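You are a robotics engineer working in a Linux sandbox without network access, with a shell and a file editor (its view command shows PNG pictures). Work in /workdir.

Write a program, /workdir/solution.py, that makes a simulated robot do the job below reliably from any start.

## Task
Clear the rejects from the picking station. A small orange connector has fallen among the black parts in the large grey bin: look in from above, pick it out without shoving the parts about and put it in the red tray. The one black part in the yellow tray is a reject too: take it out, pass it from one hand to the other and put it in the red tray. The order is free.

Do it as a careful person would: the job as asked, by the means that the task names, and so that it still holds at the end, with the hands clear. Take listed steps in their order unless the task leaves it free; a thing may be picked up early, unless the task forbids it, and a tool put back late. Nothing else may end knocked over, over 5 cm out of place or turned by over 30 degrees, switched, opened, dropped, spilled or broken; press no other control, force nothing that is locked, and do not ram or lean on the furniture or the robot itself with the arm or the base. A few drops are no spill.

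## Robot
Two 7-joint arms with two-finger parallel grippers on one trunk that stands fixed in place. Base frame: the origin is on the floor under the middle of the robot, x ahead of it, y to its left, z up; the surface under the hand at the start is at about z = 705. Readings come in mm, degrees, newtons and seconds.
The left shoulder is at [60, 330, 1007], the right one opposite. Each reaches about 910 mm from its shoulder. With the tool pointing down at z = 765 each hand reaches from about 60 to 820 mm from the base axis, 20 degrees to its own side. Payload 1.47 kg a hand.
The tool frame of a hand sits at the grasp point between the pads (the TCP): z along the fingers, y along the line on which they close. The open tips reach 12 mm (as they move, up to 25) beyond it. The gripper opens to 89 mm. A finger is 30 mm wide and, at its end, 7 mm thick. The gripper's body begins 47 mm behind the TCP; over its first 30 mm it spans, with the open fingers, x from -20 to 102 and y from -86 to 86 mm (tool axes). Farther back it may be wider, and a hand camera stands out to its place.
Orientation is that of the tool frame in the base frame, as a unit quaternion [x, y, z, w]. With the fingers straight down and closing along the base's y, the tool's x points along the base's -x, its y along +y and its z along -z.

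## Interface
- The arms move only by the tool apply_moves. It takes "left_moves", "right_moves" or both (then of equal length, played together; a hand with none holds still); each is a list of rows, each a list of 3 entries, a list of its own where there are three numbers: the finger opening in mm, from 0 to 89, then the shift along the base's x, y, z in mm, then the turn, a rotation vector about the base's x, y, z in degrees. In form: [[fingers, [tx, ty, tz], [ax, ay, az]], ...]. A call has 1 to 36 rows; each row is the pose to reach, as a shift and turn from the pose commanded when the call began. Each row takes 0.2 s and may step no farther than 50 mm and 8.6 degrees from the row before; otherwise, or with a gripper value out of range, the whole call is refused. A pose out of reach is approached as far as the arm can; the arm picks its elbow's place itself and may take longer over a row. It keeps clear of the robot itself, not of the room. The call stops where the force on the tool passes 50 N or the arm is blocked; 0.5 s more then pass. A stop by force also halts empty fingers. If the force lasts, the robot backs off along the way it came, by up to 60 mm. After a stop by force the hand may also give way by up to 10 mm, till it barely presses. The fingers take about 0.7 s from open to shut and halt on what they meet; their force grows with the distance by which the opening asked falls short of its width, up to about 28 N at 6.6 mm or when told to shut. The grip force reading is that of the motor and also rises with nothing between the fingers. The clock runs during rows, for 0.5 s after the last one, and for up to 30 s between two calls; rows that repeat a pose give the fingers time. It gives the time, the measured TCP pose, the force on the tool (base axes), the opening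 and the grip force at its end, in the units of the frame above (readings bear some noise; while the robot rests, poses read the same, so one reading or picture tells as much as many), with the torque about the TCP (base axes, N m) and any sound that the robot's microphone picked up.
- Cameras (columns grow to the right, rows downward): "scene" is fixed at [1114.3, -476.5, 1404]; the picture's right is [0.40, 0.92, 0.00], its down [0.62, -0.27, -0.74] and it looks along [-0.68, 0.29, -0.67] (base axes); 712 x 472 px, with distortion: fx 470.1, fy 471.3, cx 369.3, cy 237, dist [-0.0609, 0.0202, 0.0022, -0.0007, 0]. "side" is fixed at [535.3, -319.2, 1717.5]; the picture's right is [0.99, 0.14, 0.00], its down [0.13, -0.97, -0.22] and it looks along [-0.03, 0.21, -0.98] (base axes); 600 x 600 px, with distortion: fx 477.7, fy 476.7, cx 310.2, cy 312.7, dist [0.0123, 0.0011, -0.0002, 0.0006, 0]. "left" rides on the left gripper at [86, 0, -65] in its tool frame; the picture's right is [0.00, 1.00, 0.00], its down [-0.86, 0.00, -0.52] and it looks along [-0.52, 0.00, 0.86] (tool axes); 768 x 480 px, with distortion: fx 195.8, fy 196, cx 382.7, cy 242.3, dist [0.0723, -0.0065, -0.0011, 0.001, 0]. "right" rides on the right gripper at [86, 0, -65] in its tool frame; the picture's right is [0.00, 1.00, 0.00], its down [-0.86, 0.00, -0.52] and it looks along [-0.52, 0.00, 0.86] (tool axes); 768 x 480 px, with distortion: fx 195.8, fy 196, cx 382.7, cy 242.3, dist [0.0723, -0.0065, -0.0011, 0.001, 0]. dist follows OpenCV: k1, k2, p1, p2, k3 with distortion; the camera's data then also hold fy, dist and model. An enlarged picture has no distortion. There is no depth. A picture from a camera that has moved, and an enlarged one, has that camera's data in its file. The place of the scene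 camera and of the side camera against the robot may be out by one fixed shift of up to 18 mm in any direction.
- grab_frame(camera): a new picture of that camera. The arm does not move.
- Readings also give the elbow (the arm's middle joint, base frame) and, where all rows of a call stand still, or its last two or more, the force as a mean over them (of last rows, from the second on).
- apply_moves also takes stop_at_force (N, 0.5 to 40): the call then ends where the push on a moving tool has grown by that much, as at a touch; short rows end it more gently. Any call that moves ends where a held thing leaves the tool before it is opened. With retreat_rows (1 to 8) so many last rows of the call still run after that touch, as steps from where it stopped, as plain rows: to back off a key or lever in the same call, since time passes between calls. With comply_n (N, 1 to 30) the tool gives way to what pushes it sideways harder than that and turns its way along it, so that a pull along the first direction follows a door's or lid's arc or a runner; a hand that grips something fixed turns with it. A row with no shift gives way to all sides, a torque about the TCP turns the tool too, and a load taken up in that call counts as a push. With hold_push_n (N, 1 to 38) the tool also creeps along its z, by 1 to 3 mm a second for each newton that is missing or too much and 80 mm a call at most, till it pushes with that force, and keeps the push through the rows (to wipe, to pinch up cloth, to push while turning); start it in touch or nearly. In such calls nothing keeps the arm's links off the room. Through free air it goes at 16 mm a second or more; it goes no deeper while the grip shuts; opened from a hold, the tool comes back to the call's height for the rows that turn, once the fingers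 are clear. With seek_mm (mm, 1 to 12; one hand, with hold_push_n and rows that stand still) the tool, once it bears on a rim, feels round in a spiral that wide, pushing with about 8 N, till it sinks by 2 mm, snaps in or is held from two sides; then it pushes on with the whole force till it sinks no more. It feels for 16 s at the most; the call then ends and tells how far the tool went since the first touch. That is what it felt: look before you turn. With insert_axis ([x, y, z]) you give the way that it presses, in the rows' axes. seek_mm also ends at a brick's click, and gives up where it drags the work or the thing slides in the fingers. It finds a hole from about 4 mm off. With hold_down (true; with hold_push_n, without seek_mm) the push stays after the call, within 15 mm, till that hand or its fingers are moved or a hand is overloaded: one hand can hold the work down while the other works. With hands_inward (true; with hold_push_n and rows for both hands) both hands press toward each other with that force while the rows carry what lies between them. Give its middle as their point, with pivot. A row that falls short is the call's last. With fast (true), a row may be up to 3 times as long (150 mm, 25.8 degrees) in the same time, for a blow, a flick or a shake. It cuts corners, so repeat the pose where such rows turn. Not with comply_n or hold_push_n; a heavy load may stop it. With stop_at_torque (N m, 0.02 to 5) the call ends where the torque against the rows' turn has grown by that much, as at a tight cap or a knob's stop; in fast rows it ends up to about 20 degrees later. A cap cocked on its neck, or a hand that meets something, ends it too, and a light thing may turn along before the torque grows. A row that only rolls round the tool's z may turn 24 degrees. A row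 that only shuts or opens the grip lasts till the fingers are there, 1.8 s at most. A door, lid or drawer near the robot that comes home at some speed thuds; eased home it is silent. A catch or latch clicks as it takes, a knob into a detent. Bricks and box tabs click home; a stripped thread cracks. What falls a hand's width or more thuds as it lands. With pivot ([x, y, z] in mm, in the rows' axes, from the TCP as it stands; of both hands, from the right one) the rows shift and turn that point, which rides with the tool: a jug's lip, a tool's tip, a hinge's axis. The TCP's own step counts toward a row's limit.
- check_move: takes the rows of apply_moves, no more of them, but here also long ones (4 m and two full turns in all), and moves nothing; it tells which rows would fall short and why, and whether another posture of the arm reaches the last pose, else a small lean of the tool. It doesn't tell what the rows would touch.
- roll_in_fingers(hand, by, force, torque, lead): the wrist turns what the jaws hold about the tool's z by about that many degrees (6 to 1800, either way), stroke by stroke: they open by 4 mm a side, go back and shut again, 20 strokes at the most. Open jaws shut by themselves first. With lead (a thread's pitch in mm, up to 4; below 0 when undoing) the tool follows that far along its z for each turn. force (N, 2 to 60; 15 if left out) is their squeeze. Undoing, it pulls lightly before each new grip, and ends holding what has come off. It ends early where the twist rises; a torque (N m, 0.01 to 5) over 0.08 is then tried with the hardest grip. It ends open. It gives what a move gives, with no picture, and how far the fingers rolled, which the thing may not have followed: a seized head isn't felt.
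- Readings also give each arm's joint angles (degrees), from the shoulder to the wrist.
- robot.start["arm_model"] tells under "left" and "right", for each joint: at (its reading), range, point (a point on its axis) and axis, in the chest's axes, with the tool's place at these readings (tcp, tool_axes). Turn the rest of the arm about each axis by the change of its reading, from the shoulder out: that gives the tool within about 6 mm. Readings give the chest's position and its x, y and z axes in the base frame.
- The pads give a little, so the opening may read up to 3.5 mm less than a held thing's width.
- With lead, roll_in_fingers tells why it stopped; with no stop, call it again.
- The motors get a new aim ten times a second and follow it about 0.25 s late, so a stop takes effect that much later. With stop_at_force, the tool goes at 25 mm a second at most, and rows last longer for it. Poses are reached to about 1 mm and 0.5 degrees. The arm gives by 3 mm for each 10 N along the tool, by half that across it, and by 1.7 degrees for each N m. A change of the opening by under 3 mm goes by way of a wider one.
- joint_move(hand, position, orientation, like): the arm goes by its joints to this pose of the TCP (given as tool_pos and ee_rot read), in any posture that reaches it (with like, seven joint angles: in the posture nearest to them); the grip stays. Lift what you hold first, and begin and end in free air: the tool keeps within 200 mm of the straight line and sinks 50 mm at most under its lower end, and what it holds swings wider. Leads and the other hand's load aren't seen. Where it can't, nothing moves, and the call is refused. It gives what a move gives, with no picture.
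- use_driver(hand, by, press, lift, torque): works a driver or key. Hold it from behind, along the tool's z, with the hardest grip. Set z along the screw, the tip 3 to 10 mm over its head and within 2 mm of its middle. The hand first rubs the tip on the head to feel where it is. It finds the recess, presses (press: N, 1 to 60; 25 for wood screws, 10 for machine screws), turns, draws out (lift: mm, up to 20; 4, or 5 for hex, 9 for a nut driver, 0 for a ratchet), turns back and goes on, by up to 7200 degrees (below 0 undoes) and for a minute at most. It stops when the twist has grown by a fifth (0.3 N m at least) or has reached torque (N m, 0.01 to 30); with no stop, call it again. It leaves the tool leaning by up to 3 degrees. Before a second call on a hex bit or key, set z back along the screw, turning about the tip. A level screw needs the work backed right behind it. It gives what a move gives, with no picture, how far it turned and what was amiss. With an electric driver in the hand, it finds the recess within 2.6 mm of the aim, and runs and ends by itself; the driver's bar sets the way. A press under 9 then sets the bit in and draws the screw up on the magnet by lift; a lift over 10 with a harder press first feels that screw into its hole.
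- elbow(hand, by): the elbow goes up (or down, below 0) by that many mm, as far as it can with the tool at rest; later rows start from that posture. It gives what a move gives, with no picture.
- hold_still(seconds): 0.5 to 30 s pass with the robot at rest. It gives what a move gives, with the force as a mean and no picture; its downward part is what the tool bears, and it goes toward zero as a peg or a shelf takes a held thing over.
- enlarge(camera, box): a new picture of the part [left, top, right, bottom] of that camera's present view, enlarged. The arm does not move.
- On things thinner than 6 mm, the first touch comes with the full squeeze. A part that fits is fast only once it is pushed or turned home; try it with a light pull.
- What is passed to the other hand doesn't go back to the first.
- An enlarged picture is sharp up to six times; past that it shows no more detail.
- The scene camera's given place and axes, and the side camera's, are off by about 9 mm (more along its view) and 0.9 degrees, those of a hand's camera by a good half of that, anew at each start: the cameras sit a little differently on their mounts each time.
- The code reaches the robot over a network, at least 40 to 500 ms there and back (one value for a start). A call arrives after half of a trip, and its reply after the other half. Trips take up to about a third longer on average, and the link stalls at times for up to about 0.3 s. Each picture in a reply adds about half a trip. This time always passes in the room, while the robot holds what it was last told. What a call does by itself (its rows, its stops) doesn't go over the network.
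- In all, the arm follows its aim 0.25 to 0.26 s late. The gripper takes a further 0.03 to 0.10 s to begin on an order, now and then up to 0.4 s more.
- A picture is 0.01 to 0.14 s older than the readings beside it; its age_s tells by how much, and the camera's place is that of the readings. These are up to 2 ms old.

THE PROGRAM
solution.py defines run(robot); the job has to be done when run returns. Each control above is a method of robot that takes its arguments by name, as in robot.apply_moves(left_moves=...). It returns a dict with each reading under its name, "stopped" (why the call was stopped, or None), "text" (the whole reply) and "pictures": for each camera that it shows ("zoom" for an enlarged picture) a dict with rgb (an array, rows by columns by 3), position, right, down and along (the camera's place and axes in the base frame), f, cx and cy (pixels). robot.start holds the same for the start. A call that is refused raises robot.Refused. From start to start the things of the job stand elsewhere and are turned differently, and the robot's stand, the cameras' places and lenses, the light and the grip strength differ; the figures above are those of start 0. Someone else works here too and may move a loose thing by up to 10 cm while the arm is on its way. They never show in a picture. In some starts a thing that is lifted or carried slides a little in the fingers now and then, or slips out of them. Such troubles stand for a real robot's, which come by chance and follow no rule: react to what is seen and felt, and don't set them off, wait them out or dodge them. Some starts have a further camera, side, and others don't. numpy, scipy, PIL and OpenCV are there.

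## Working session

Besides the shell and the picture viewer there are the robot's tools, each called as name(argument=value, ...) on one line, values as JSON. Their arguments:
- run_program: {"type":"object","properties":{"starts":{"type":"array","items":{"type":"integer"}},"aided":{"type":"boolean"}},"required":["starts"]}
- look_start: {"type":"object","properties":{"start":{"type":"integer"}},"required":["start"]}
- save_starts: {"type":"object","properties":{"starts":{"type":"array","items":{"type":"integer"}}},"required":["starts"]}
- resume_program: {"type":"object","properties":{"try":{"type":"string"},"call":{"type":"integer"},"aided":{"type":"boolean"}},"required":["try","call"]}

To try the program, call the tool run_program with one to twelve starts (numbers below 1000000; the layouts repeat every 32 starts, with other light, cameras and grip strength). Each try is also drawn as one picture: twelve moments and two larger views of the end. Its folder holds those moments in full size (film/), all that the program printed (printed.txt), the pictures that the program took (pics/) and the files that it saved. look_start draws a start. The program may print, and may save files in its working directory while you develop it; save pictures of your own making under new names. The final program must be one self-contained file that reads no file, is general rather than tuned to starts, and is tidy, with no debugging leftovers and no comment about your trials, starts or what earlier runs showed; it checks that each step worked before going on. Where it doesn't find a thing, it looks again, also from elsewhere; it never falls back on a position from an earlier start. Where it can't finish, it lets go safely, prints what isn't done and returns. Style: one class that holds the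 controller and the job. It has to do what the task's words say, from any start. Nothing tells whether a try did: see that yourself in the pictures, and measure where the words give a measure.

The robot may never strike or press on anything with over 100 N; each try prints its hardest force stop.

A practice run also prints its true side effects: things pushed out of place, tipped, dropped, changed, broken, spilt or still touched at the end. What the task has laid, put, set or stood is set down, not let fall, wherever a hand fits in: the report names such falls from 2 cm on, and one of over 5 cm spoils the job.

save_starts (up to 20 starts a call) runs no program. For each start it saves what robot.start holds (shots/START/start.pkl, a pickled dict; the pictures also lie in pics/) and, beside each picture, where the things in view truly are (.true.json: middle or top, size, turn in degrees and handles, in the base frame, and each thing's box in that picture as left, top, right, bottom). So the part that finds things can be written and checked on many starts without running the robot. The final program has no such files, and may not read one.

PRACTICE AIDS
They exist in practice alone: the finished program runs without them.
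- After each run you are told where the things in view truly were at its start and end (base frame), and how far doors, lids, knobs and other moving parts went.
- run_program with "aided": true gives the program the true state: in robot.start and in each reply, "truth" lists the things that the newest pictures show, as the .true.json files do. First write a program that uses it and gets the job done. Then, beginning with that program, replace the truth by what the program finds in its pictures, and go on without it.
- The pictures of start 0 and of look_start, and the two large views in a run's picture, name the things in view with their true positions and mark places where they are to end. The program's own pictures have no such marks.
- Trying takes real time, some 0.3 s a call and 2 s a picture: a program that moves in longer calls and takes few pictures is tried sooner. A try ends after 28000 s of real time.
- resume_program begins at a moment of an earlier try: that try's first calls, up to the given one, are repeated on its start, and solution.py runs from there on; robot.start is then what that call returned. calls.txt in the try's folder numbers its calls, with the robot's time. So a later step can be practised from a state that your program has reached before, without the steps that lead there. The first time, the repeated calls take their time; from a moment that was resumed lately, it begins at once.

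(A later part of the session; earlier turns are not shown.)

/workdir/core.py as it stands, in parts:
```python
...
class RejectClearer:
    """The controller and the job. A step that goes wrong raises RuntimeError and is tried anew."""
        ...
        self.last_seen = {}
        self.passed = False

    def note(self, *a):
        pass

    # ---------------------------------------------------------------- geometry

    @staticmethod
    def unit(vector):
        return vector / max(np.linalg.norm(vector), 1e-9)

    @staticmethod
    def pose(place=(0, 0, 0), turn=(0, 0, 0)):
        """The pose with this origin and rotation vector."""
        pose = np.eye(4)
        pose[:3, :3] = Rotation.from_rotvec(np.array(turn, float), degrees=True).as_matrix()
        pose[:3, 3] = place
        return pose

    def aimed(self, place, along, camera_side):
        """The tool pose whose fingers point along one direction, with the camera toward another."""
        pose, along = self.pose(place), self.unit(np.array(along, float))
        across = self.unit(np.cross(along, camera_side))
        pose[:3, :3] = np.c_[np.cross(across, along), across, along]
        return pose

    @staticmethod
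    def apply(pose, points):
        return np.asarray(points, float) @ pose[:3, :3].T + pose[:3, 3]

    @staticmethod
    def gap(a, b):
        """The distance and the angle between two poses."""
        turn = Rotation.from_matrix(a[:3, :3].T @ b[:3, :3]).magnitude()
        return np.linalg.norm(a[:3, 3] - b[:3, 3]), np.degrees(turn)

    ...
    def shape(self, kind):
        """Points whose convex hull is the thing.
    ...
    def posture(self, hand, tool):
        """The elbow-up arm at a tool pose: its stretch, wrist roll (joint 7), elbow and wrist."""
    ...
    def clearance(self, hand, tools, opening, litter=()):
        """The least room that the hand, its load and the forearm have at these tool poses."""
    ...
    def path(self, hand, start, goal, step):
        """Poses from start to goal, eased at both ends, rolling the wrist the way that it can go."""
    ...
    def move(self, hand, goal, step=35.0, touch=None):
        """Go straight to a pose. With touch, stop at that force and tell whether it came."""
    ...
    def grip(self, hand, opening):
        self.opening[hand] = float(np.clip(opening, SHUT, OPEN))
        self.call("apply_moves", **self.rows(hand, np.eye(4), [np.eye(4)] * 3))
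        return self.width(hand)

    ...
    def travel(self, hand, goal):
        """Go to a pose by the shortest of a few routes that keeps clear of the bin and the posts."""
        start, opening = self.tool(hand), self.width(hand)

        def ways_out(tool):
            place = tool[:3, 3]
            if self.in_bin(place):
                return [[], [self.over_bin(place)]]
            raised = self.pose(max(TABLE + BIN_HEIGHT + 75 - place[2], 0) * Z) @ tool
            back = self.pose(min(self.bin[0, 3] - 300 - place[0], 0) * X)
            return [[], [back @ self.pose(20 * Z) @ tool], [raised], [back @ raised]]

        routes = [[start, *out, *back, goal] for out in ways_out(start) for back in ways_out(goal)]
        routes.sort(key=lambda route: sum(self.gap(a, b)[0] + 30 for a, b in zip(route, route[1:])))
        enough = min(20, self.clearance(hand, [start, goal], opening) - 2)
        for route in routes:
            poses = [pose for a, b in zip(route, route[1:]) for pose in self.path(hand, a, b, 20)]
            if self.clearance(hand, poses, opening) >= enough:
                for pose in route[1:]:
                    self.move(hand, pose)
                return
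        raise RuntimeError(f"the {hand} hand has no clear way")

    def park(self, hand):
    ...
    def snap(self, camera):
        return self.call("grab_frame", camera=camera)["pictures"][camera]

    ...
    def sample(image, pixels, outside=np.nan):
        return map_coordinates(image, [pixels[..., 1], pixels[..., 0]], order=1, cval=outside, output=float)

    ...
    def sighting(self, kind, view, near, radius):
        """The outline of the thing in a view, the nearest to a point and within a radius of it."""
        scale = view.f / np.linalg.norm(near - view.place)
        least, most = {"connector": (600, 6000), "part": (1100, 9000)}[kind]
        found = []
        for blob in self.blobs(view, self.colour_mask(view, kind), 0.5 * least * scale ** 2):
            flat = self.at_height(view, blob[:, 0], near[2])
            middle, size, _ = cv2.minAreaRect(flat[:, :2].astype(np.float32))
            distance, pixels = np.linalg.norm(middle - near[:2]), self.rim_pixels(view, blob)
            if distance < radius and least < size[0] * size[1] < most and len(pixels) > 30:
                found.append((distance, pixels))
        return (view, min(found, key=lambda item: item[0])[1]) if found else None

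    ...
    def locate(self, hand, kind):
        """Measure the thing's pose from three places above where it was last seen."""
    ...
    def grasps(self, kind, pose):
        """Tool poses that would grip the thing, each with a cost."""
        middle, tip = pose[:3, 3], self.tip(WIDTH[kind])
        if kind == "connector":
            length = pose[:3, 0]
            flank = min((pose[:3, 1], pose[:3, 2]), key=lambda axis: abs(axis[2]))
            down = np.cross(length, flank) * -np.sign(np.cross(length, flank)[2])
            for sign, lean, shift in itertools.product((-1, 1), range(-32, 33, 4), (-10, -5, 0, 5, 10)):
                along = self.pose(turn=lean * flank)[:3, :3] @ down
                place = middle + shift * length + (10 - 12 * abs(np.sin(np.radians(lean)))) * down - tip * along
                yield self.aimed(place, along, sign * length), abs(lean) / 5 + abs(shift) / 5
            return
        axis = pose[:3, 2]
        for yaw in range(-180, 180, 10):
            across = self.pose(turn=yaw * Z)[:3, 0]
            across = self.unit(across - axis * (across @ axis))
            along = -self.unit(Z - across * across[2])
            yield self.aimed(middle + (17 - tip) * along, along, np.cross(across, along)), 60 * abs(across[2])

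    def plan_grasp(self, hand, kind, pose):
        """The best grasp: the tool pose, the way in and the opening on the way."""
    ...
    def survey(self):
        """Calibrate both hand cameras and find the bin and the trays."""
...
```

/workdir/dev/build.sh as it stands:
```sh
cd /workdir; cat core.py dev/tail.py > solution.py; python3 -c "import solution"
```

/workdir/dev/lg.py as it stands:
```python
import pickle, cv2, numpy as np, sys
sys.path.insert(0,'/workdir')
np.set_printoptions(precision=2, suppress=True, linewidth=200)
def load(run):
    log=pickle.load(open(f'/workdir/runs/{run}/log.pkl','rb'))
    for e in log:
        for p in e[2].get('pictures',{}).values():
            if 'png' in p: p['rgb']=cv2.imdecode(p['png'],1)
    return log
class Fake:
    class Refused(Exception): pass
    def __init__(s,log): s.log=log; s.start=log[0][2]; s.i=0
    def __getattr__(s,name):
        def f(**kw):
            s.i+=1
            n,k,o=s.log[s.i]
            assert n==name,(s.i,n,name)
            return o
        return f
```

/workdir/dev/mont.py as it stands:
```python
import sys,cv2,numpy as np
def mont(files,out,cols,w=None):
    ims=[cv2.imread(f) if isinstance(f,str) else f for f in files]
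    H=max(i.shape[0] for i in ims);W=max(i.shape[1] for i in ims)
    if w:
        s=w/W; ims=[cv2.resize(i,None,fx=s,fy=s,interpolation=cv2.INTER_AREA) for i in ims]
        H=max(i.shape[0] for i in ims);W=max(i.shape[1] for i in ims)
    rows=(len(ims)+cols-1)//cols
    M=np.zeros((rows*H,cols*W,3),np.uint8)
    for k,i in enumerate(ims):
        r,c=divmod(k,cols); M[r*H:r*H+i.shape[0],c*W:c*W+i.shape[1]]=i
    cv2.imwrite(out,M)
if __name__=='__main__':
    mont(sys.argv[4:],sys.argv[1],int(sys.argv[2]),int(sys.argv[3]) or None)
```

```bash
cd /workdir && python3 - <<'E'
s=open('core.py').read()
s=s.replace('''    @staticmethod
    def beyond(corners, pixels):
        """How far each pixel lies outside the convex hull of the corners."""
        hull = corners[cv2.convexHull(corners.astype(np.float32), returnPoints=False)[:, 0]]
        normals = (np.roll(hull, -1, axis=0) - hull)[:, ::-1] * [1, -1]
        normals /= np.maximum(np.linalg.norm(normals, axis=1, keepdims=True), 1e-9)
        return (pixels @ normals.T - (hull * normals).sum(1)).max(1)
''','''    @staticmethod
    def sides(corners, pixels):
        """The outward normals of the corners' convex hull, and how far each pixel lies beyond each side."""
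        hull = corners[cv2.convexHull(corners.astype(np.float32), returnPoints=False)[:, 0]]
        normals = (np.roll(hull, -1, axis=0) - hull)[:, ::-1] * [1, -1]
        normals /= np.maximum(np.linalg.norm(normals, axis=1, keepdims=True), 1e-9)
        return normals, pixels @ normals.T - (hull * normals).sum(1)

    def beyond(self, corners, pixels):
        return self.sides(corners, pixels)[1].max(1)

    def sharpen(self, view, pixels):
        """Move an outline in to where the colour is half as strong as just inside; it bleeds into dark ground."""
        normals, distances = self.sides(pixels, pixels)
        inward, depths = -normals[distances.argmax(1)], np.arange(-2, 14, 0.25)
        colour = self.sample(view.saturation * view.value, pixels[:, None] + depths[:, None] * inward[:, None], 0)
        risen = (colour[:, :-20] >= 0.5 * colour[:, 20:]) & (colour[:, 20:] > 0.25 * colour.max())
        return pixels + (depths[risen.argmax(1), None] + 0.5) * inward
''')
s=s.replace('''                found.append((distance, pixels))
''','''                found.append((distance, self.sharpen(view, pixels) if kind == "connector" else pixels))
''')
s=s.replace('''            flank = min((pose[:3, 1], pose[:3, 2]), key=lambda axis: abs(axis[2]))
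''','''            flank = min((pose[:3, 1], pose[:3, 2]), key=lambda axis: abs(axis[2]))
            flank = flank * [1, 1, 0] + np.clip(flank[2], -0.12, 0.12) * Z
            flank = self.unit(flank - length * (flank @ length))
''')
s=s.replace('''        routes.sort(key=lambda route: sum(self.gap(a, b)[0] + 30 for a, b in zip(route, route[1:])))
        enough = min(20, self.clearance(hand, [start, goal], opening) - 2)
        for route in routes:
            poses = [pose for a, b in zip(route, route[1:]) for pose in self.path(hand, a, b, 20)]
            if self.clearance(hand, poses, opening) >= enough:
                for pose in route[1:]:
                    self.move(hand, pose)
                return
        raise RuntimeError(f"the {hand} hand has no clear way")
''','''        routes.sort(key=lambda route: sum(self.gap(a, b)[0] + 30 for a, b in zip(route, route[1:])))
        rooms = [self.clearance(hand, [pose for a, b in zip(route, route[1:]) for pose in self.path(hand, a, b, 20)],
                                opening) for route in routes]
        if max(rooms) < min(5, self.clearance(hand, [start, goal], opening) - 2):
            raise RuntimeError(f"the {hand} hand has no clear way")
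        for pose in next(route for route, room in zip(routes, rooms) if room >= min(20, max(rooms) - 2))[1:]:
            self.move(hand, pose)
''')
open('core.py','w').write(s)
E
cat > dev/t13.py <<'E'
import sys; sys.path.insert(0,'/workdir/dev')
from lg import *
import core, mont
from core import *
for run in ('005_start0','005_start4','005_start17'):
    log=load(run)
    job=core.RejectClearer(Fake(log)); job.survey(); job.note=print
    for rep in range(2):
        job.grip('right',89)
        pose,s=job.locate('right','connector')
        tool,way,op=job.plan_grasp('right','connector',pose)
        start=job.tool('right'); goal=job.pose(-60*way)@tool
        print([round(job.clearance('right',[p],89),1) for p in job.path('right',start,goal,20)],job.posture('right',goal).stretch)
E
python3 dev/t13.py
```

```text
located connector [ 851.49 -248.65  811.07] [0.94 0.26 0.24] [-0.2  -0.17  0.96] 0.5734642630493553
grasp connector [ 845.17 -252.18  825.44] [0.9  0.23 0.37] [ 0.33  0.2  -0.92] 46.0 3.738681227850497 14.801918691863193 {'stretch': np.float64(633.5580787219418), 'roll': np.float64(-19.67633517243986), 'elbow': array([ 346.28, -313.89, 1087.06]), 'wrist': array([ 692.16, -294.43, 1029.37])}
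[np.float64(59.3), np.float64(56.5), np.float64(55.2), np.float64(52.0), np.float64(38.2), np.float64(26.6), np.float64(19.3), np.float64(18.7), np.float64(22.7), np.float64(25.0)] 639.8091918652726
located connector [ 851.49 -248.66  811.56] [0.94 0.26 0.24] [-0.2  -0.17  0.96] 0.5756055761063699
grasp connector [ 845.15 -252.24  825.92] [0.9  0.23 0.37] [ 0.33  0.21 -0.92] 46.0 3.644492413035827 14.70771119976257 {'stretch': np.float64(633.3085597762032), 'roll': np.float64(-19.9883259694515), 'elbow': array([ 346.11, -314.14, 1087.72]), 'wrist': array([ 691.94, -294.97, 1029.59])}
[np.float64(57.1), np.float64(54.2), np.float64(53.1), np.float64(52.1), np.float64(38.2), np.float64(26.4), np.float64(19.0), np.float64(18.5), np.float64(22.6), np.float64(25.1)] 639.6247986076991
located connector [ 854.02 -196.89  813.27] [0.94 0.25 0.24] [-0.18 -0.23  0.96] 0.30845647487624295
grasp connector [ 846.11 -201.19  827.72] [0.88 0.21 0.43] [ 0.39  0.23 -0.89] 46.0 4.131201541585569 10.132842724573948 {'stretch': np.float64(625.6392764461726), 'roll': np.float64(-17.813433947327663), 'elbow': array([ 341.15, -294.7 , 1098.48]), 'wrist': array([ 680.73, -252.04, 1019.68])}
[np.float64(61.1), np.float64(58.7), np.float64(57.3), np.float64(51.0), np.float64(36.8), np.float64(24.6), np.float64(16.6), np.float64(15.6), np.float64(19.4), np.float64(19.2)] 630.7389184311686
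located connector [ 854.3  -196.74  813.47] [0.93 0.25 0.26] [-0.2  -0.24  0.95] 0.35331427700139617
grasp connector [ 846.12 -201.13  827.74] [0.87 0.21 0.45] [ 0.4   0.24 -0.88] 46.0 4.490984574854385 8.45809349478327 {'stretch': np.float64(621.9112235630237), 'roll': np.float64(-19.018048329389863), 'elbow': array([ 339.46, -294.61, 1103.49]), 'wrist': array([ 677.01, -251.85, 1016.46])}
[np.float64(57.8), np.float64(55.4), np.float64(54.4), np.float64(49.8), np.float64(35.3), np.float64(22.6), np.float64(14.3), np.float64(13.6), np.float64(16.9), np.float64(16.8)] 626.7003969837475
located connector [ 849.1  -345.35  811.62] [0.95 0.25 0.21] [-0.16 -0.21  0.96] 0.3708403413923421
grasp connector [ 841.57 -349.42  826.35] [0.89 0.21 0.41] [ 0.36  0.22 -0.91] 46.0 4.873078619587 8.057455850946894 {'stretch': np.float64(625.6460977494173), 'roll': np.float64(-30.378090228148665), 'elbow': array([ 341.08, -352.94, 1102.35]), 'wrist': array([ 683.22, -380.87, 1028.14])}
[np.float64(53.7), np.float64(50.7), np.float64(49.5), np.float64(49.1), np.float64(36.1), np.float64(23.1), np.float64(14.1), np.float64(12.6), np.float64(16.7), np.float64(18.2)] 632.6922348640229
located connector [ 849.07 -345.29  812.09] [0.95 0.25 0.21] [-0.16 -0.22  0.96] 0.4083717351000587
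grasp connector [ 841.5  -349.39  826.78] [0.89 0.21 0.41] [ 0.36  0.22 -0.9 ] 46.0 4.943417435137291 7.710503734983604 {'stretch': np.float64(625.0116038034978), 'roll': np.float64(-30.679149301769833), 'elbow': array([ 340.7 , -352.97, 1103.47]), 'wrist': array([ 682.57, -380.95, 1028.11])}
[np.float64(52.9), np.float64(50.1), np.float64(49.2), np.float64(48.9), np.float64(35.7), np.float64(22.8), np.float64(13.9), np.float64(12.4), np.float64(16.5), np.float64(18.0)] 632.0699567382827
```

```bash
cd /workdir && sed -i 's/return pixels + (depths\[risen.argmax(1), None\] + 0.5) \* inward/return pixels + depths[risen.argmax(1), None] * inward/' core.py && sh dev/build.sh
```

```text
(no output)
```

run_program(starts=[0,4], aided=true)

```text
start 0: the program ran to its end; ended at 150 s after 74 calls; force stops 0; side effects: none; picture: runs/006_start0/film.png
truly, at the start (base frame, mm): orange connector middle [864.0, -245.0, 817.0], turned 49.0 degrees; red tray middle [377.0, -272.0, 722.0], turned 62.0 degrees; cracked plastic part middle [500.0, -40.0, 729.0], turned -90.0 degrees; black plastic part middle [552.0, -398.0, 729.0], turned -70.0 degrees; black plastic part middle [550.0, -490.0, 729.0], turned -20.0 degrees; yellow tray middle [500.0, -40.0, 722.0], turned -90.0 degrees; black plastic part middle [626.0, -400.0, 729.0], turned 30.0 degrees; blue tray middle [590.0, -445.0, 722.0], turned -90.0 degrees; black plastic part middle [756.0, -426.0, 771.0], turned -130.0 degrees; parts scale middle [360.0, -601.0, 714.0], turned -90.0 degrees; black plastic part middle [744.0, -372.0, 750.0], turned -93.0 degrees; black plastic part middle [786.0, -375.0, 774.0], turned 128.0 degrees; black plastic part middle [770.0, -277.0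, 783.0], turned 126.0 degrees; black plastic part middle [797.0, -462.0, 777.0], turned 116.0 degrees; black plastic part middle [750.0, -513.0, 743.0], turned -66.0 degrees; black plastic part middle [757.0, -421.0, 731.0], turned 51.0 degrees
truly, at the end (base frame, mm): orange connector middle [398.0, -251.0, 724.0], turned 154.0 degrees; red tray middle [377.0, -272.0, 722.0], turned 62.0 degrees; cracked plastic part middle [361.0, -300.0, 729.0], turned 6.0 degrees; parts scale middle [360.0, -601.0, 714.0], turned -90.0 degrees; black plastic part middle [550.0, -490.0, 729.0], turned -20.0 degrees; yellow test button middle [535.0, 335.0, 752.0], slid to -0.0 (shut 0.0, open 4.0); black plastic part middle [552.0, -398.0, 729.0], turned -70.0 degrees; parts scale tare button middle [274.0, -656.0, 724.0], slid to -0.0 (shut 0.0, open 2.0); blue tray middle [590.0, -445.0, 722.0], turned -90.0 degrees; tester air valve middle [539.0, 420.0, 758.0], turned to 0.0 degrees (shut 0.0, open 90.0); black plastic part middle [626.0, -400.0, 729.0], turned 30.0 degrees; yellow tray middle [500.0, -40.0, 722.0], turned -90.0 degrees
truly, parts that move: yellow test button slides from 0 (shut) to 4 (open) mm: -0 at the start, -0 to -0 on the way, -0 at the end; tester air valve turns from 0 (shut) to 90 (open) degrees: 0 at the start, 0 to 0 on the way, 0 at the end; parts scale tare button slides from 0 (shut) to 2 (open) mm: -0 at the start, -0 to -0 on the way, -0 at the end
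[] cpu 21

start 4: the program ran to its end; ended at 177 s after 90 calls; force stops 0; side effects: none; picture: runs/006_start4/film.png
truly, at the start (base frame, mm): orange connector middle [864.0, -195.0, 817.0], turned 49.0 degrees; red tray middle [402.0, -254.0, 722.0], turned 174.0 degrees; cracked plastic part middle [500.0, 10.0, 729.0], turned -90.0 degrees; yellow tray middle [500.0, 10.0, 722.0], turned -90.0 degrees; black plastic part middle [552.0, -348.0, 729.0], turned -70.0 degrees; black plastic part middle [550.0, -440.0, 729.0], turned -20.0 degrees; black plastic part middle [626.0, -350.0, 729.0], turned 30.0 degrees; blue tray middle [590.0, -395.0, 722.0], turned -90.0 degrees
truly, at the end (base frame, mm): orange connector middle [415.0, -225.0, 724.0], turned 178.0 degrees; red tray middle [402.0, -254.0, 722.0], turned 174.0 degrees; cracked plastic part middle [401.0, -282.0, 729.0], turned 84.0 degrees; parts scale middle [360.0, -551.0, 714.0], turned -90.0 degrees; black plastic part middle [550.0, -440.0, 729.0], turned -20.0 degrees; parts scale tare button middle [274.0, -606.0, 724.0], slid to -0.0 (shut 0.0, open 2.0); black plastic part middle [552.0, -348.0, 729.0], turned -70.0 degrees; yellow test button middle [535.0, 385.0, 752.0], slid to -0.0 (shut 0.0, open 4.0); blue tray middle [590.0, -395.0, 722.0], turned -90.0 degrees; yellow tray middle [500.0, 10.0, 722.0], turned -90.0 degrees; black plastic part middle [626.0, -350.0, 729.0], turned 30.0 degrees; red power switch middle [550.0, -757.0, 770.0], turned to 90.0 degrees (shut 0.0, open 90.0)
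truly, parts that move: yellow test button slides from 0 (shut) to 4 (open) mm: -0 at the start, -0 to -0 on the way, -0 at the end; tester air valve turns from 0 (shut) to 90 (open) degrees: 0 at the start, 0 to 0 on the way, 0 at the end; parts scale tare button slides from 0 (shut) to 2 (open) mm: -0 at the start, -0 to -0 on the way, -0 at the end; red power switch turns from 0 (shut) to 90 (open) degrees: 90 at the start, 90 to 90 on the way, 90 at the end
['[71 139s] PRINT trouble: the red tray has moved', '[75 146s] PRINT trouble: the red tray has moved', '[79 153s] PRINT trouble: the red tray has moved'] cpu 31
```

```bash
cd /workdir && for s in 0 4; do echo == $s; cut -c1-220 runs/006_start$s/notes.txt; done
```

```text
== 0
[9 15s] mount left [-4.28  3.   11.46] 0.78
[9 15s] mount right [-1.54  0.7  -0.58] 0.68
[9 15s] bin [ 699.58 -284.37    0.14] 0.94
[9 15s] tray red [ 378.82 -274.46  704.99] 62.49 1.16
[9 15s] tray yellow [498.26 -41.26 705.06] 0.79 0.93
[9 15s] tray blue [ 590.89 -444.45  704.93] 1.05 0.97
[16 32s] located connector [ 851.21 -248.42  812.42] [0.94 0.25 0.24] [-0.19 -0.22  0.96] 0.40
[16 32s] grasp connector [ 844.89 -252.2   826.73] [0.9  0.22 0.38] [ 0.33  0.22 -0.92] 46.00 3.65 14.73 {'stretch': np.float64(633.278367051054), 'roll': np.float64(-20.497763132751135), 'elbow': array([ 346.06, -315.05
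[18 36s] refined connector [ 851.26 -248.04  813.14] [0.93 0.26 0.28] [-0.23 -0.19  0.95] 0.46
[21 44s] gripped connector 30.00
[28 56s] tray red [ 375.23 -272.1   704.81] 62.45 0.57
[28 56s] place connector [ 386.13 -245.19  739.74] [ 0.88 -0.46  0.11] [ 0.09 -0.05 -0.99] 2.56 14.59 0
[30 59s] tray red [ 376.16 -270.17  704.89] 62.44 1.11
[32 66s] STOP stopped in row 15 (right hand): the force on the tool changed by as much as was asked; the commanded pose now lies on the row's line, as far along as the tool got
[32 66s] set down 5.26 [0.4, -0.3, 0.6]
[42 82s] tray yellow [500.56 -40.54 705.01] 0.25 0.33
[42 82s] tray red [ 376.75 -278.01  705.  ] 61.71 0.52
[42 82s] located part [500.25 -40.08 734.83] [-0.   -0.99  0.1 ] [-0.05  0.1   0.99] 0.31
[42 82s] grasp part [500.28 -40.06 738.53] [ 0.5  -0.87 -0.  ] [-0.01 -0.01 -1.  ] 76.00 1.65 30.85 {'stretch': np.float64(500.4761026218899), 'roll': np.float64(20.778176990062608), 'elbow': array([ 231.92,  186.31, 120
[44 87s] refined part [500.2  -40.02 735.  ] [-0.01 -1.    0.1 ] [-0.01  0.1   1.  ] 0.62
[47 95s] gripped part 60.70
[59 114s] gripped part 61.30
[65 128s] tray red [ 375.33 -272.43  704.65] 62.44 0.54
[65 128s] place part [ 360.9  -299.59  729.03] [0.46 0.89 0.  ] [ 0.  0. -1.] 2.85 14.21 405
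[67 132s] tray red [ 376.71 -274.29  704.84] 62.58 1.33
[69 139s] STOP stopped in row 18 (right hand): the force on the tool changed by as much as was asked; the commanded pose now lies on the row's line, as far along as the tool got
[69 139s] set down 1.07 [0.2, -0.2, 1.0]
[73 146s] tray red [ 375.9  -272.78  704.65] 62.56 0.72
== 4
[9 15s] mount left [ 3.9  -1.02 11.97] 0.72
[9 15s] mount right [ 4.44  6.12 15.6 ] 0.78
[9 15s] bin [ 699.57 -230.9     0.17] 0.65
[9 15s] tray red [ 403.77 -253.85  704.99] 84.00 0.88
[9 15s] tray yellow [502.22  11.3  705.1 ] 0.46 1.12
[9 15s] tray blue [ 592.62 -393.89  704.95] 0.50 1.25
[16 33s] located connector [ 854.08 -196.77  814.  ] [0.94 0.25 0.25] [-0.18 -0.25  0.95] 0.41
[16 33s] grasp connector [ 846.06 -201.07  828.4 ] [0.87 0.2  0.44] [ 0.39  0.23 -0.89] 46.00 4.27 9.45 {'stretch': np.float64(624.2127825912861), 'roll': np.float64(-17.815515328736225), 'elbow': array([ 340.38, -294.57
[18 36s] refined connector [ 854.03 -196.84  814.22] [0.94 0.25 0.24] [-0.18 -0.25  0.95] 0.54
[21 44s] gripped connector 30.00
[28 56s] tray red [ 402.96 -253.55  704.78] 84.03 0.77
[28 56s] place connector [ 401.2  -223.32  741.85] [ 0.97 -0.1   0.22] [ 0.21 -0.02 -0.98] 2.82 13.62 0
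[30 59s] tray red [ 403.3  -251.65  704.91] 83.87 1.11
[32 65s] STOP stopped in row 10 (right hand): the force on the tool changed by as much as was asked; the commanded pose now lies on the row's line, as far along as the tool got
[32 65s] set down 17.15 [-1.0, -0.4, 0.7]
[42 83s] tray yellow [498.57  10.93 705.13] 0.02 0.28
[42 83s] tray red [ 399.85 -257.26  704.89] 83.80 1.81
[42 83s] located part [498.53  10.78 735.12] [-0.82 -0.57 -0.06] [-0.09  0.02  1.  ] 0.48
[42 83s] grasp part [498.53  10.8  738.82] [ 0.98 -0.17 -0.  ] [-0.   -0.01 -1.  ] 76.00 1.13 27.14 {'stretch': np.float64(466.2412352282863), 'roll': np.float64(-25.62039788091037), 'elbow': array([ 226.73,  209.03, 122
[44 87s] refined part [498.37  10.5  735.63] [-0.77 -0.63 -0.03] [-0.04 -0.    1.  ] 0.65
[47 95s] gripped part 61.00
[59 115s] gripped part 61.60
[65 128s] tray red [ 402.86 -253.41  704.7 ] 83.92 0.67
[65 128s] place part [ 400.88 -283.06  729.  ] [0.11 0.99 0.  ] [ 0. -0. -1.] 3.81 13.99 426
[67 133s] tray red [ 403.8  -234.93  704.81] 84.40 1.93
[67 133s] PRINT trouble: the red tray has moved
[69 136s] tray red [ 402.55 -253.5   704.74] 83.97 0.69
[69 136s] place part [ 400.6  -283.14  729.05] [0.11 0.99 0.  ] [ 0. -0. -1.] 3.25 14.11 435
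[71 139s] tray red [ 403.98 -233.12  704.83] 84.41 2.08
[71 139s] PRINT trouble: the red tray has moved
[73 142s] tray red [ 402.56 -253.34  704.75] 83.96 0.70
[73 142s] place part [ 400.6  -282.99  729.05] [ 0.11  0.99 -0.  ] [ 0. -0. -1.] 3.31 13.99 432
[75 146s] tray red [ 404.12 -232.48  704.82] 84.41 1.88
[75 146s] PRINT trouble: the red tray has moved
[77 149s] tray red [ 402.75 -253.43  704.74] 83.96 0.67
[77 149s] place part [ 400.8  -283.08  729.05] [ 0.11  0.99 -0.  ] [ 0. -0. -1.] 3.25 14.11 432
[79 153s] tray red [ 404.17 -231.62  704.83] 84.38 2.02
[79 153s] PRINT trouble: the red tray has moved
[81 156s] tray red [ 402.78 -253.23  704.76] 83.94 0.71
[81 156s] place part [ 400.81 -282.88  729.06] [0.11 0.99 0.  ] [ 0.  0. -1.] 3.30 13.99 432
[83 160s] tray red [ 401.44 -258.83  704.79] 84.29 2.04
[85 167s] STOP stopped in row 16 (right hand): the force on the tool changed by as much as was asked; the commanded pose now lies on the row's line, as far along as the tool got
[85 167s] set down 4.44 [-0.7, 0.3, 0.7]
[89 173s] tray red [ 402.84 -253.6   704.68] 84.06 0.76
```

View /workdir/runs/006_start0/film.png

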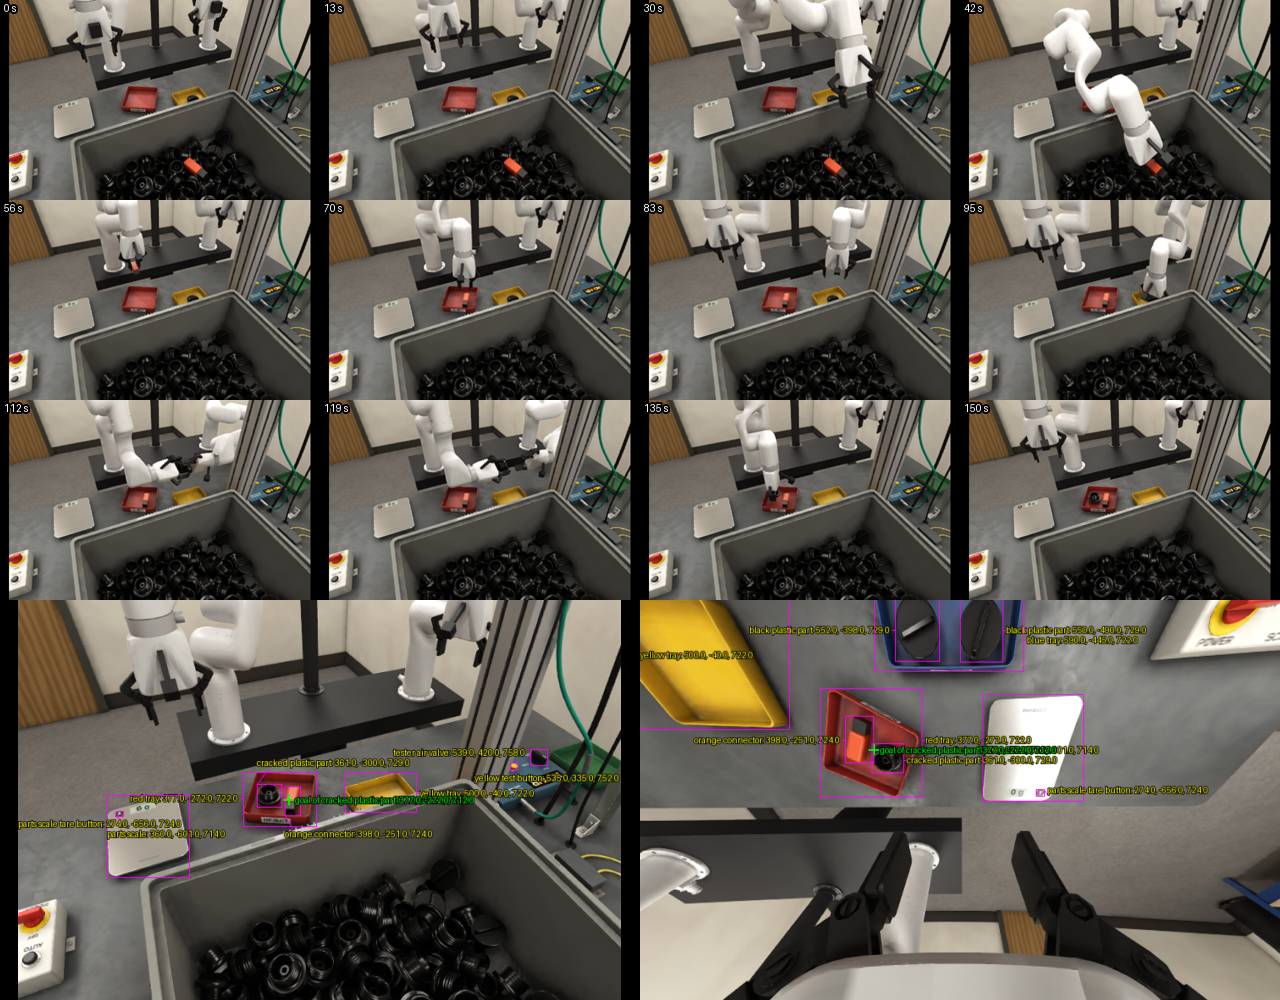

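```bash
cd /workdir && cat > dev/pics.py <<'E'
import sys; sys.path.insert(0,'/workdir/dev')
from lg import *
import mont
run=sys.argv[1]; log=load(run)
if len(sys.argv)==2:
    print([(i,k['camera']) for i,(n,k,o) in enumerate(log) if n=='grab_frame']); sys.exit()
cols,w=int(sys.argv[2]),int(sys.argv[3]); ims=[]
for a in sys.argv[4:]:
    i=int(a); p=list(log[i][2]['pictures'].values())[0]['rgb'][:,:,::-1].copy()
    if p.shape[1]==768 and w<0: p=cv2.resize(p[60:420,184:584],None,fx=2,fy=2,interpolation=cv2.INTER_CUBIC)
    cv2.putText(p,f"{i} {log[i][1]['camera']}",(5,25),0,0.8,(0,255,0),2); ims.append(p)
mont.mont(ims,'/workdir/dev/m1.png',cols,abs(w))
E
python3 dev/pics.py 006_start4; python3 dev/pics.py 006_start0
```

```text
[(2, 'left'), (4, 'left'), (7, 'right'), (9, 'right'), (12, 'right'), (14, 'right'), (16, 'right'), (18, 'right'), (22, 'right'), (24, 'right'), (28, 'right'), (30, 'right'), (38, 'left'), (40, 'left'), (42, 'left'), (44, 'left'), (48, 'left'), (50, 'left'), (52, 'left'), (54, 'right'), (55, 'left'), (57, 'right'), (58, 'scene'), (62, 'right'), (65, 'right'), (67, 'right'), (69, 'right'), (71, 'right'), (73, 'right'), (75, 'right'), (77, 'right'), (79, 'right'), (81, 'right'), (83, 'right'), (89, 'right')]
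[(2, 'left'), (4, 'left'), (7, 'right'), (9, 'right'), (12, 'right'), (14, 'right'), (16, 'right'), (18, 'right'), (22, 'right'), (24, 'right'), (28, 'right'), (30, 'right'), (38, 'left'), (40, 'left'), (42, 'left'), (44, 'left'), (48, 'left'), (50, 'left'), (52, 'left'), (54, 'right'), (55, 'left'), (57, 'right'), (58, 'scene'), (62, 'right'), (65, 'right'), (67, 'right'), (73, 'right')]
```

```bash
cd /workdir && python3 dev/pics.py 006_start4 4 -380 18 22 24 30 42 44 48 50 52 54 55 57 62 65 67 89
```

```text
(no output)
```

View /workdir/dev/m1.png

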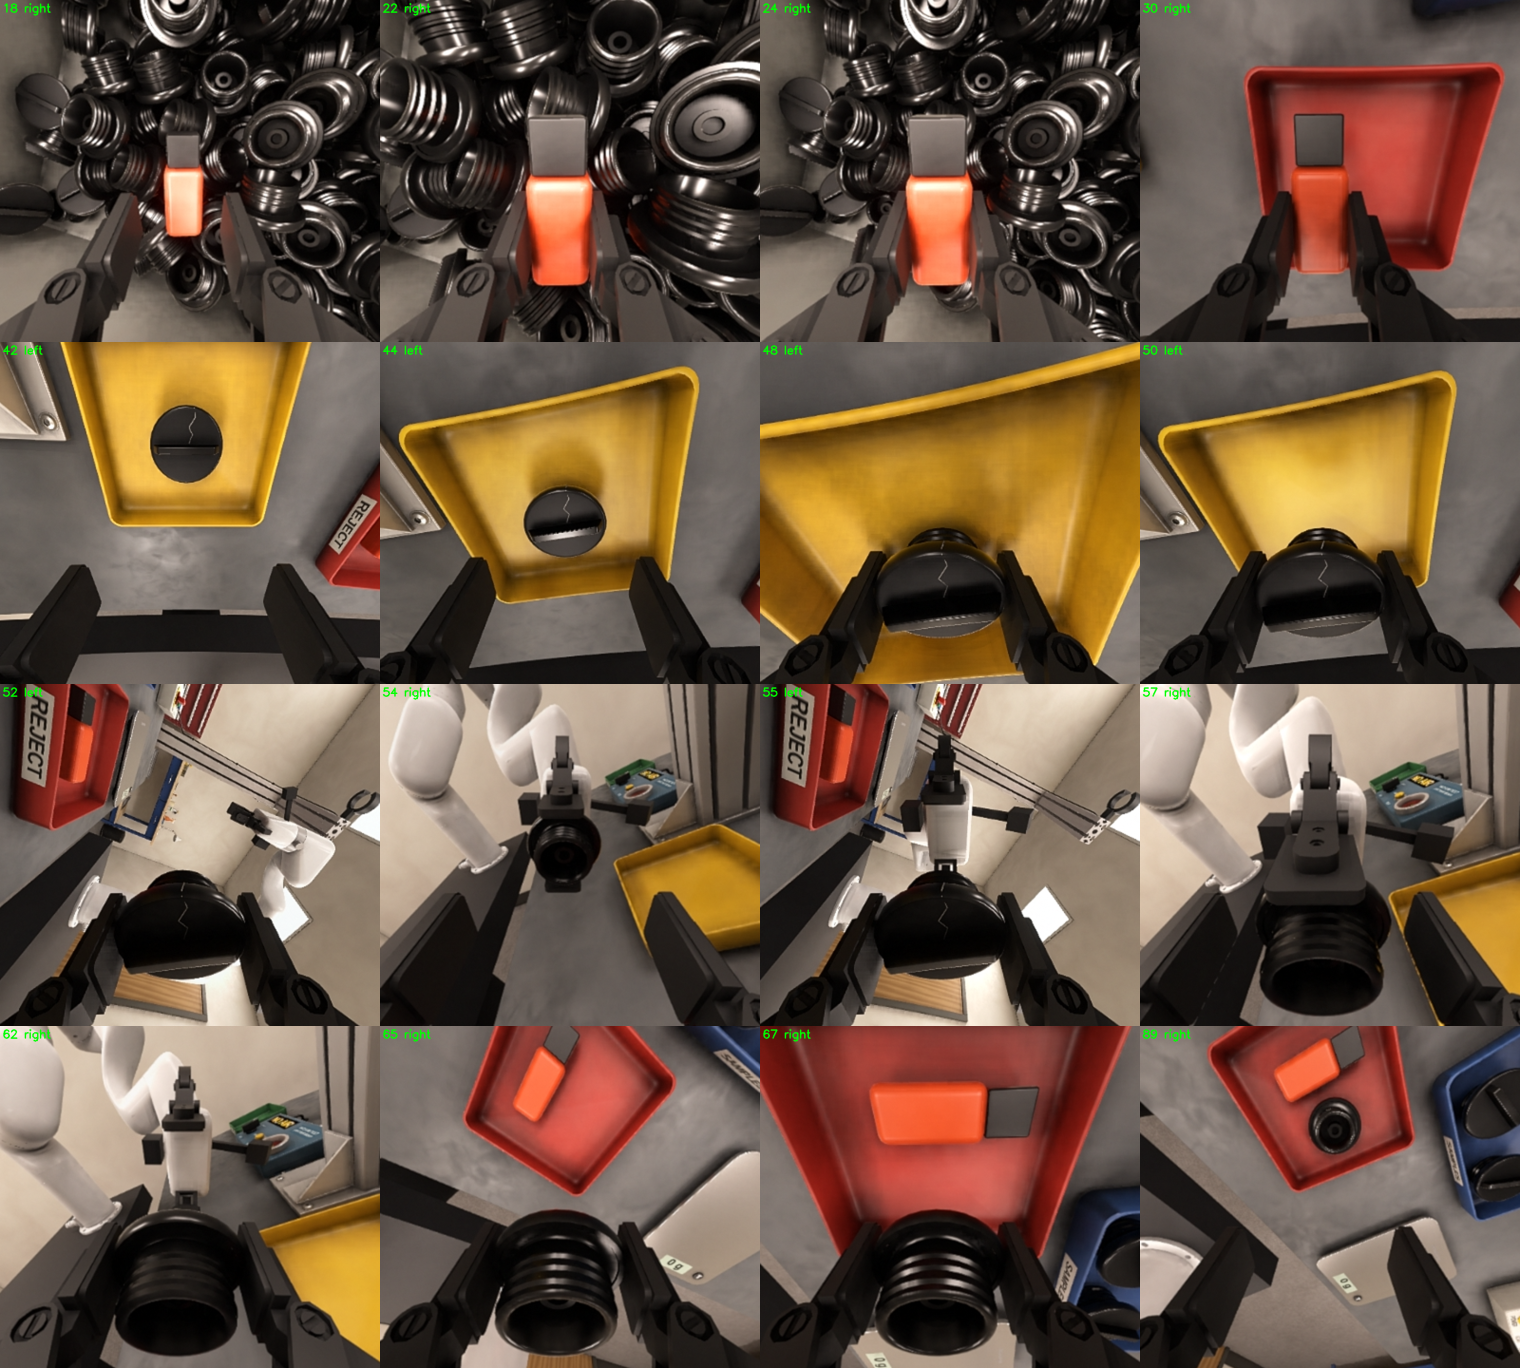

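```bash
cd /workdir && cat > dev/tr.py <<'E'
import sys; sys.path.insert(0,'/workdir/dev')
from lg import *
run,hand,name,a,b=sys.argv[1:6]
log=pickle.load(open(f'/workdir/runs/{run}/log.pkl','rb'))
for i in range(int(a),min(int(b)+1,len(log))):
    n,k,o=log[i]
    t=[t for t in o.get('truth',[]) if name in t['name']]
    t=t[0] if t else {}
    if n=='grab_frame': print(i,'pic',k['camera'],t.get('centre'),t.get('tilt'),t.get('foot_top_z')); continue
    print(i,round(o['time'],1),len(k.get(hand+'_moves',[])),k.get('stop_at_force'),o.get(hand+'_tool_pos'),o.get(hand+'_ft_force'),o.get(hand+'_moment'),o.get(hand+'_grip_width'),o.get(hand+'_grasp_force'),'|',t.get('centre'),t.get('tilt'),t.get('foot_top_z'),(o.get('stopped') or '')[:60],o.get('sound',''))
E
python3 dev/tr.py 006_start4 right conn 17 36;python3 dev/tr.py 006_start0 right conn 17 36; python3 - <<'E'
import pickle
log=pickle.load(open('/workdir/runs/006_start4/log.pkl','rb'))
print(log[32][2]['text'][:1500]); print(log[32][2].keys()); print(log[30][2].keys())
E
```

```text
17 36.0 8 None [848.4, -208.2, 888.1] [-0.6, -0.7, -0.8] [-0.02, 0.02, 0.01] 45.7 0.1 | [864.0, -195.0, 817.0] 99 [790.0, 844.0]  
18 pic right [864.0, -195.0, 817.0] 99 [790.0, 844.0]
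19 38.4 6 4 [846.8, -205.3, 865.4] [-0.2, -0.2, -0.5] [-0.03, 0.0, -0.02] 45.7 0.1 | [864.0, -195.0, 817.0] 99 [790.0, 844.0]  
20 42.4 17 3 [846.0, -201.4, 829.7] [0.1, 0.1, -0.5] [0.0, 0.03, -0.01] 45.7 0.1 | [864.0, -195.0, 817.0] 99 [790.0, 844.0]  
21 43.8 3 None [846.0, -201.4, 829.8] [0.7, -0.4, -0.6] [0.01, 0.04, 0.02] 30.0 23.7 | [864.0, -195.0, 817.0] 98 [790.0, 844.0]  
22 pic right [864.0, -195.0, 817.0] 98 [790.0, 844.0]
23 46.6 10 None [848.1, -208.4, 889.1] [-0.1, 0.5, -1.2] [-0.05, -0.01, 0.04] 30.0 23.7 | [866.0, -202.0, 876.0] 98 [850.0, 903.0]  
24 pic right [866.0, -202.0, 877.0] 98 [850.0, 903.0]
25 49.5 9 None [772.8, -208.9, 1009.5] [-0.4, -0.4, -0.8] [-0.01, -0.02, -0.02] 30.0 23.8 | [792.0, -209.0, 998.0] 91 [971.0, 1025.0]  
26 53.5 17 None [354.2, -255.0, 1020.1] [-0.2, 0.0, -1.0] [-0.02, -0.03, -0.02] 30.0 23.6 | [364.0, -255.0, 995.0] 90 [969.0, 1021.0]  
27 55.7 8 None [353.9, -252.9, 900.5] [-0.3, -0.3, -0.4] [0.0, 0.03, 0.01] 30.0 23.8 | [364.0, -253.0, 876.0] 90 [850.0, 902.0]  
28 pic right [364.0, -253.0, 876.0] 90 [850.0, 902.0]
29 59.2 8 None [401.2, -223.3, 801.2] [0.6, 0.1, -0.8] [-0.01, -0.02, 0.0] 30.0 24.3 | [416.0, -225.0, 774.0] 90 [754.0, 794.0]  
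30 pic right [416.0, -225.0, 774.0] 90 [754.0, 794.0]
31 62.1 10 3 [401.4, -223.2, 772.6] [-0.7, 0.5, -0.7] [-0.01, 0.01, 0.0] 30.0 23.8 | [416.0, -225.0, 742.0] 90 [720.0, 764.0]  
32 64.7 24 2.5 [401.9, -223.1, 759.0] [-1.0, -0.4, 0.7] [0.01, -0.05, -0.02] 30.0 23.4 | [417.0, -224.0, 728.0] 90 [706.0, 750.0] stopped in row 10 (right hand): the force on the tool change 
33 66.1 3 None [401.4, -223.3, 759.0] [0.2, 0.1, -0.8] [-0.01, 0.02, 0.0] 42.1 0.1 | [415.0, -225.0, 724.0] 90 [709.0, 739.0]  
34 68.9 11 None [401.1, -222.5, 828.6] [-0.3, 0.5, 0.5] [0.01, -0.04, 0.02] 42.1 0.0 | [415.0, -225.0, 724.0] 90 [709.0, 739.0]  
35 72.3 13 None [379.4, -460.0, 1020.2] [0.3, -0.6, 0.7] [-0.04, -0.03, 0.01] 42.1 0.0 | [415.0, -225.0, 724.0] 90 [709.0, 739.0]  
36 73.5 0 None [379.5, -460.0, 1020.3] [1.0, -0.4, -1.2] [0.03, -0.01, 0.01] 42.1 0.0 | [415.0, -225.0, 724.0] 90 [709.0, 739.0]  
17 35.8 9 None [845.3, -259.4, 885.7] [0.0, 0.3, -0.4] [0.02, 0.01, 0.0] 46.4 0.1 | [864.0, -245.0, 817.0] 99 [790.0, 844.0]  
18 pic right [864.0, -245.0, 817.0] 99 [790.0, 844.0]
19 38.2 6 4 [846.4, -255.9, 865.3] [0.1, -0.6, -0.1] [0.01, 0.02, -0.01] 46.4 0.0 | [864.0, -245.0, 817.0] 99 [790.0, 844.0]  
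20 42.2 17 3 [845.3, -252.7, 827.2] [-0.3, 0.5, 0.1] [0.0, 0.04, 0.02] 46.4 0.1 | [864.0, -245.0, 817.0] 100 [790.0, 844.0]  
21 43.7 3 None [845.3, -252.8, 827.4] [-0.1, 0.0, 0.4] [-0.03, 0.02, 0.01] 30.0 27.4 | [864.0, -246.0, 817.0] 97 [790.0, 844.0]  
22 pic right [864.0, -246.0, 817.0] 97 [790.0, 844.0]
23 46.7 11 None [847.0, -260.0, 886.7] [0.8, -0.3, -1.1] [-0.01, 0.01, 0.0] 30.0 27.7 | [865.0, -253.0, 876.0] 97 [849.0, 903.0]  
24 pic right [865.0, -253.0, 876.0] 97 [849.0, 903.0]
25 49.6 9 None [772.7, -259.1, 1010.9] [0.0, -0.6, -0.6] [0.0, -0.03, 0.02] 30.0 27.7 | [794.0, -259.0, 1001.0] 90 [972.0, 1030.0]  
26 53.7 17 None [327.8, -275.1, 1019.2] [0.9, 0.3, -0.1] [0.02, 0.03, 0.02] 30.0 27.5 | [341.0, -275.0, 998.0] 90 [975.0, 1021.0]  
27 55.8 8 None [328.8, -274.7, 900.0] [0.3, -0.5, 0.0] [0.01, -0.02, -0.02] 30.0 27.8 | [342.0, -275.0, 879.0] 90 [856.0, 902.0]  
28 pic right [342.0, -275.0, 879.0] 90 [856.0, 902.0]
29 58.9 8 None [386.6, -245.1, 799.9] [-0.7, -0.1, -0.5] [0.0, -0.03, 0.02] 30.0 28.2 | [400.0, -252.0, 781.0] 90 [762.0, 799.0]  
30 pic right [400.0, -252.0, 781.0] 90 [762.0, 799.0]
31 61.9 11 3 [386.1, -244.9, 769.4] [0.8, -0.3, 0.2] [-0.02, 0.02, -0.01] 30.0 27.8 | [400.0, -252.0, 750.0] 90 [731.0, 769.0]  
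32 65.5 23 2.5 [386.2, -244.9, 745.0] [0.4, -0.3, 0.6] [-0.01, -0.02, -0.03] 30.0 28.0 | [400.0, -252.0, 726.0] 90 [707.0, 745.0] stopped in row 15 (right hand): the force on the tool change 
33 66.9 3 None [386.2, -244.9, 745.0] [0.3, -0.4, 0.3] [-0.01, 0.03, 0.03] 42.0 0.1 | [398.0, -251.0, 724.0] 90 [709.0, 739.0]  
34 69.6 11 None [385.5, -245.3, 814.9] [1.0, -0.4, 0.5] [0.01, -0.01, -0.02] 42.0 0.1 | [398.0, -251.0, 724.0] 90 [709.0, 739.0]  
35 73.0 13 None [380.1, -460.6, 1020.6] [0.0, -0.2, 0.5] [0.03, 0.03, 0.01] 42.0 0.1 | [398.0, -251.0, 724.0] 90 [709.0, 739.0]  
36 74.1 0 None [380.1, -460.5, 1020.5] [0.2, -0.1, 0.0] [0.02, -0.04, 0.01] 42.0 0.0 | [398.0, -251.0, 724.0] 90 [709.0, 739.0]  
time: 64.7
left_tool_pos: [380.8, 199.8, 1020.7]
left_ee_rot: [0.85, -0.527, -0.001, 0.001]
left_ft_force: [-0.2, -0.3, 0.0]
left_moment: [0.06, -0.01, -0.02]
left_grip_width: 88.7
left_grasp_force: 0.1
left_joint angles: [11.6, -26.0, 8.7, 132.7, 4.1, 73.2, -45.4]
left_elbow: [-21.2, 337.1, 1294.7]
right_tool_pos: [401.9, -223.1, 759.0]
right_ee_rot: [0.993, -0.051, 0.11, 0.005]
right_ft_force: [-1.0, -0.4, 0.7]
right_moment: [0.01, -0.05, -0.02]
right_grip_width: 30.0
right_grasp_force: 23.4
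right_joint angles: [39.0, 4.2, -24.8, 160.0, -30.4, 4.9, 50.3]
right_elbow: [125.3, -304.0, 1297.1]
right joints allow a turn about the tool's z of: [200.0, -230.0]
chest position: [0.1, -0.0, 1006.9]
chest axes: [[1.0, 0.0, 0.0], [0.0, 1.0, 0.0], [0.0, 0.0, 1.0]]
stopped in row 10 (right hand): the force on the tool changed by as much as was asked; the commanded pose now lies on the row's line, as far along as the tool got
dict_keys(['stopped', 'text', 'time', 'left_tool_pos', 'left_ee_rot', 'left_ft_force', 'left_moment', 'left_grip_width', 'left_grasp_force', 'left_joint angles', 'left_elbow', 'right_tool_pos', 'right_ee_rot', 'right_ft_force', 'right_moment', 'right_grip_width', 'right_grasp_force', 'right_joint angles', 'right_elbow', "right joints allow a turn about the tool's z of", 'chest position', 'chest axes', 'stopped in row 10 (right hand)', 'truth', 'pictures'])
dict_keys(['stopped', 'text', 'taken', 'truth', 'pictures'])
```

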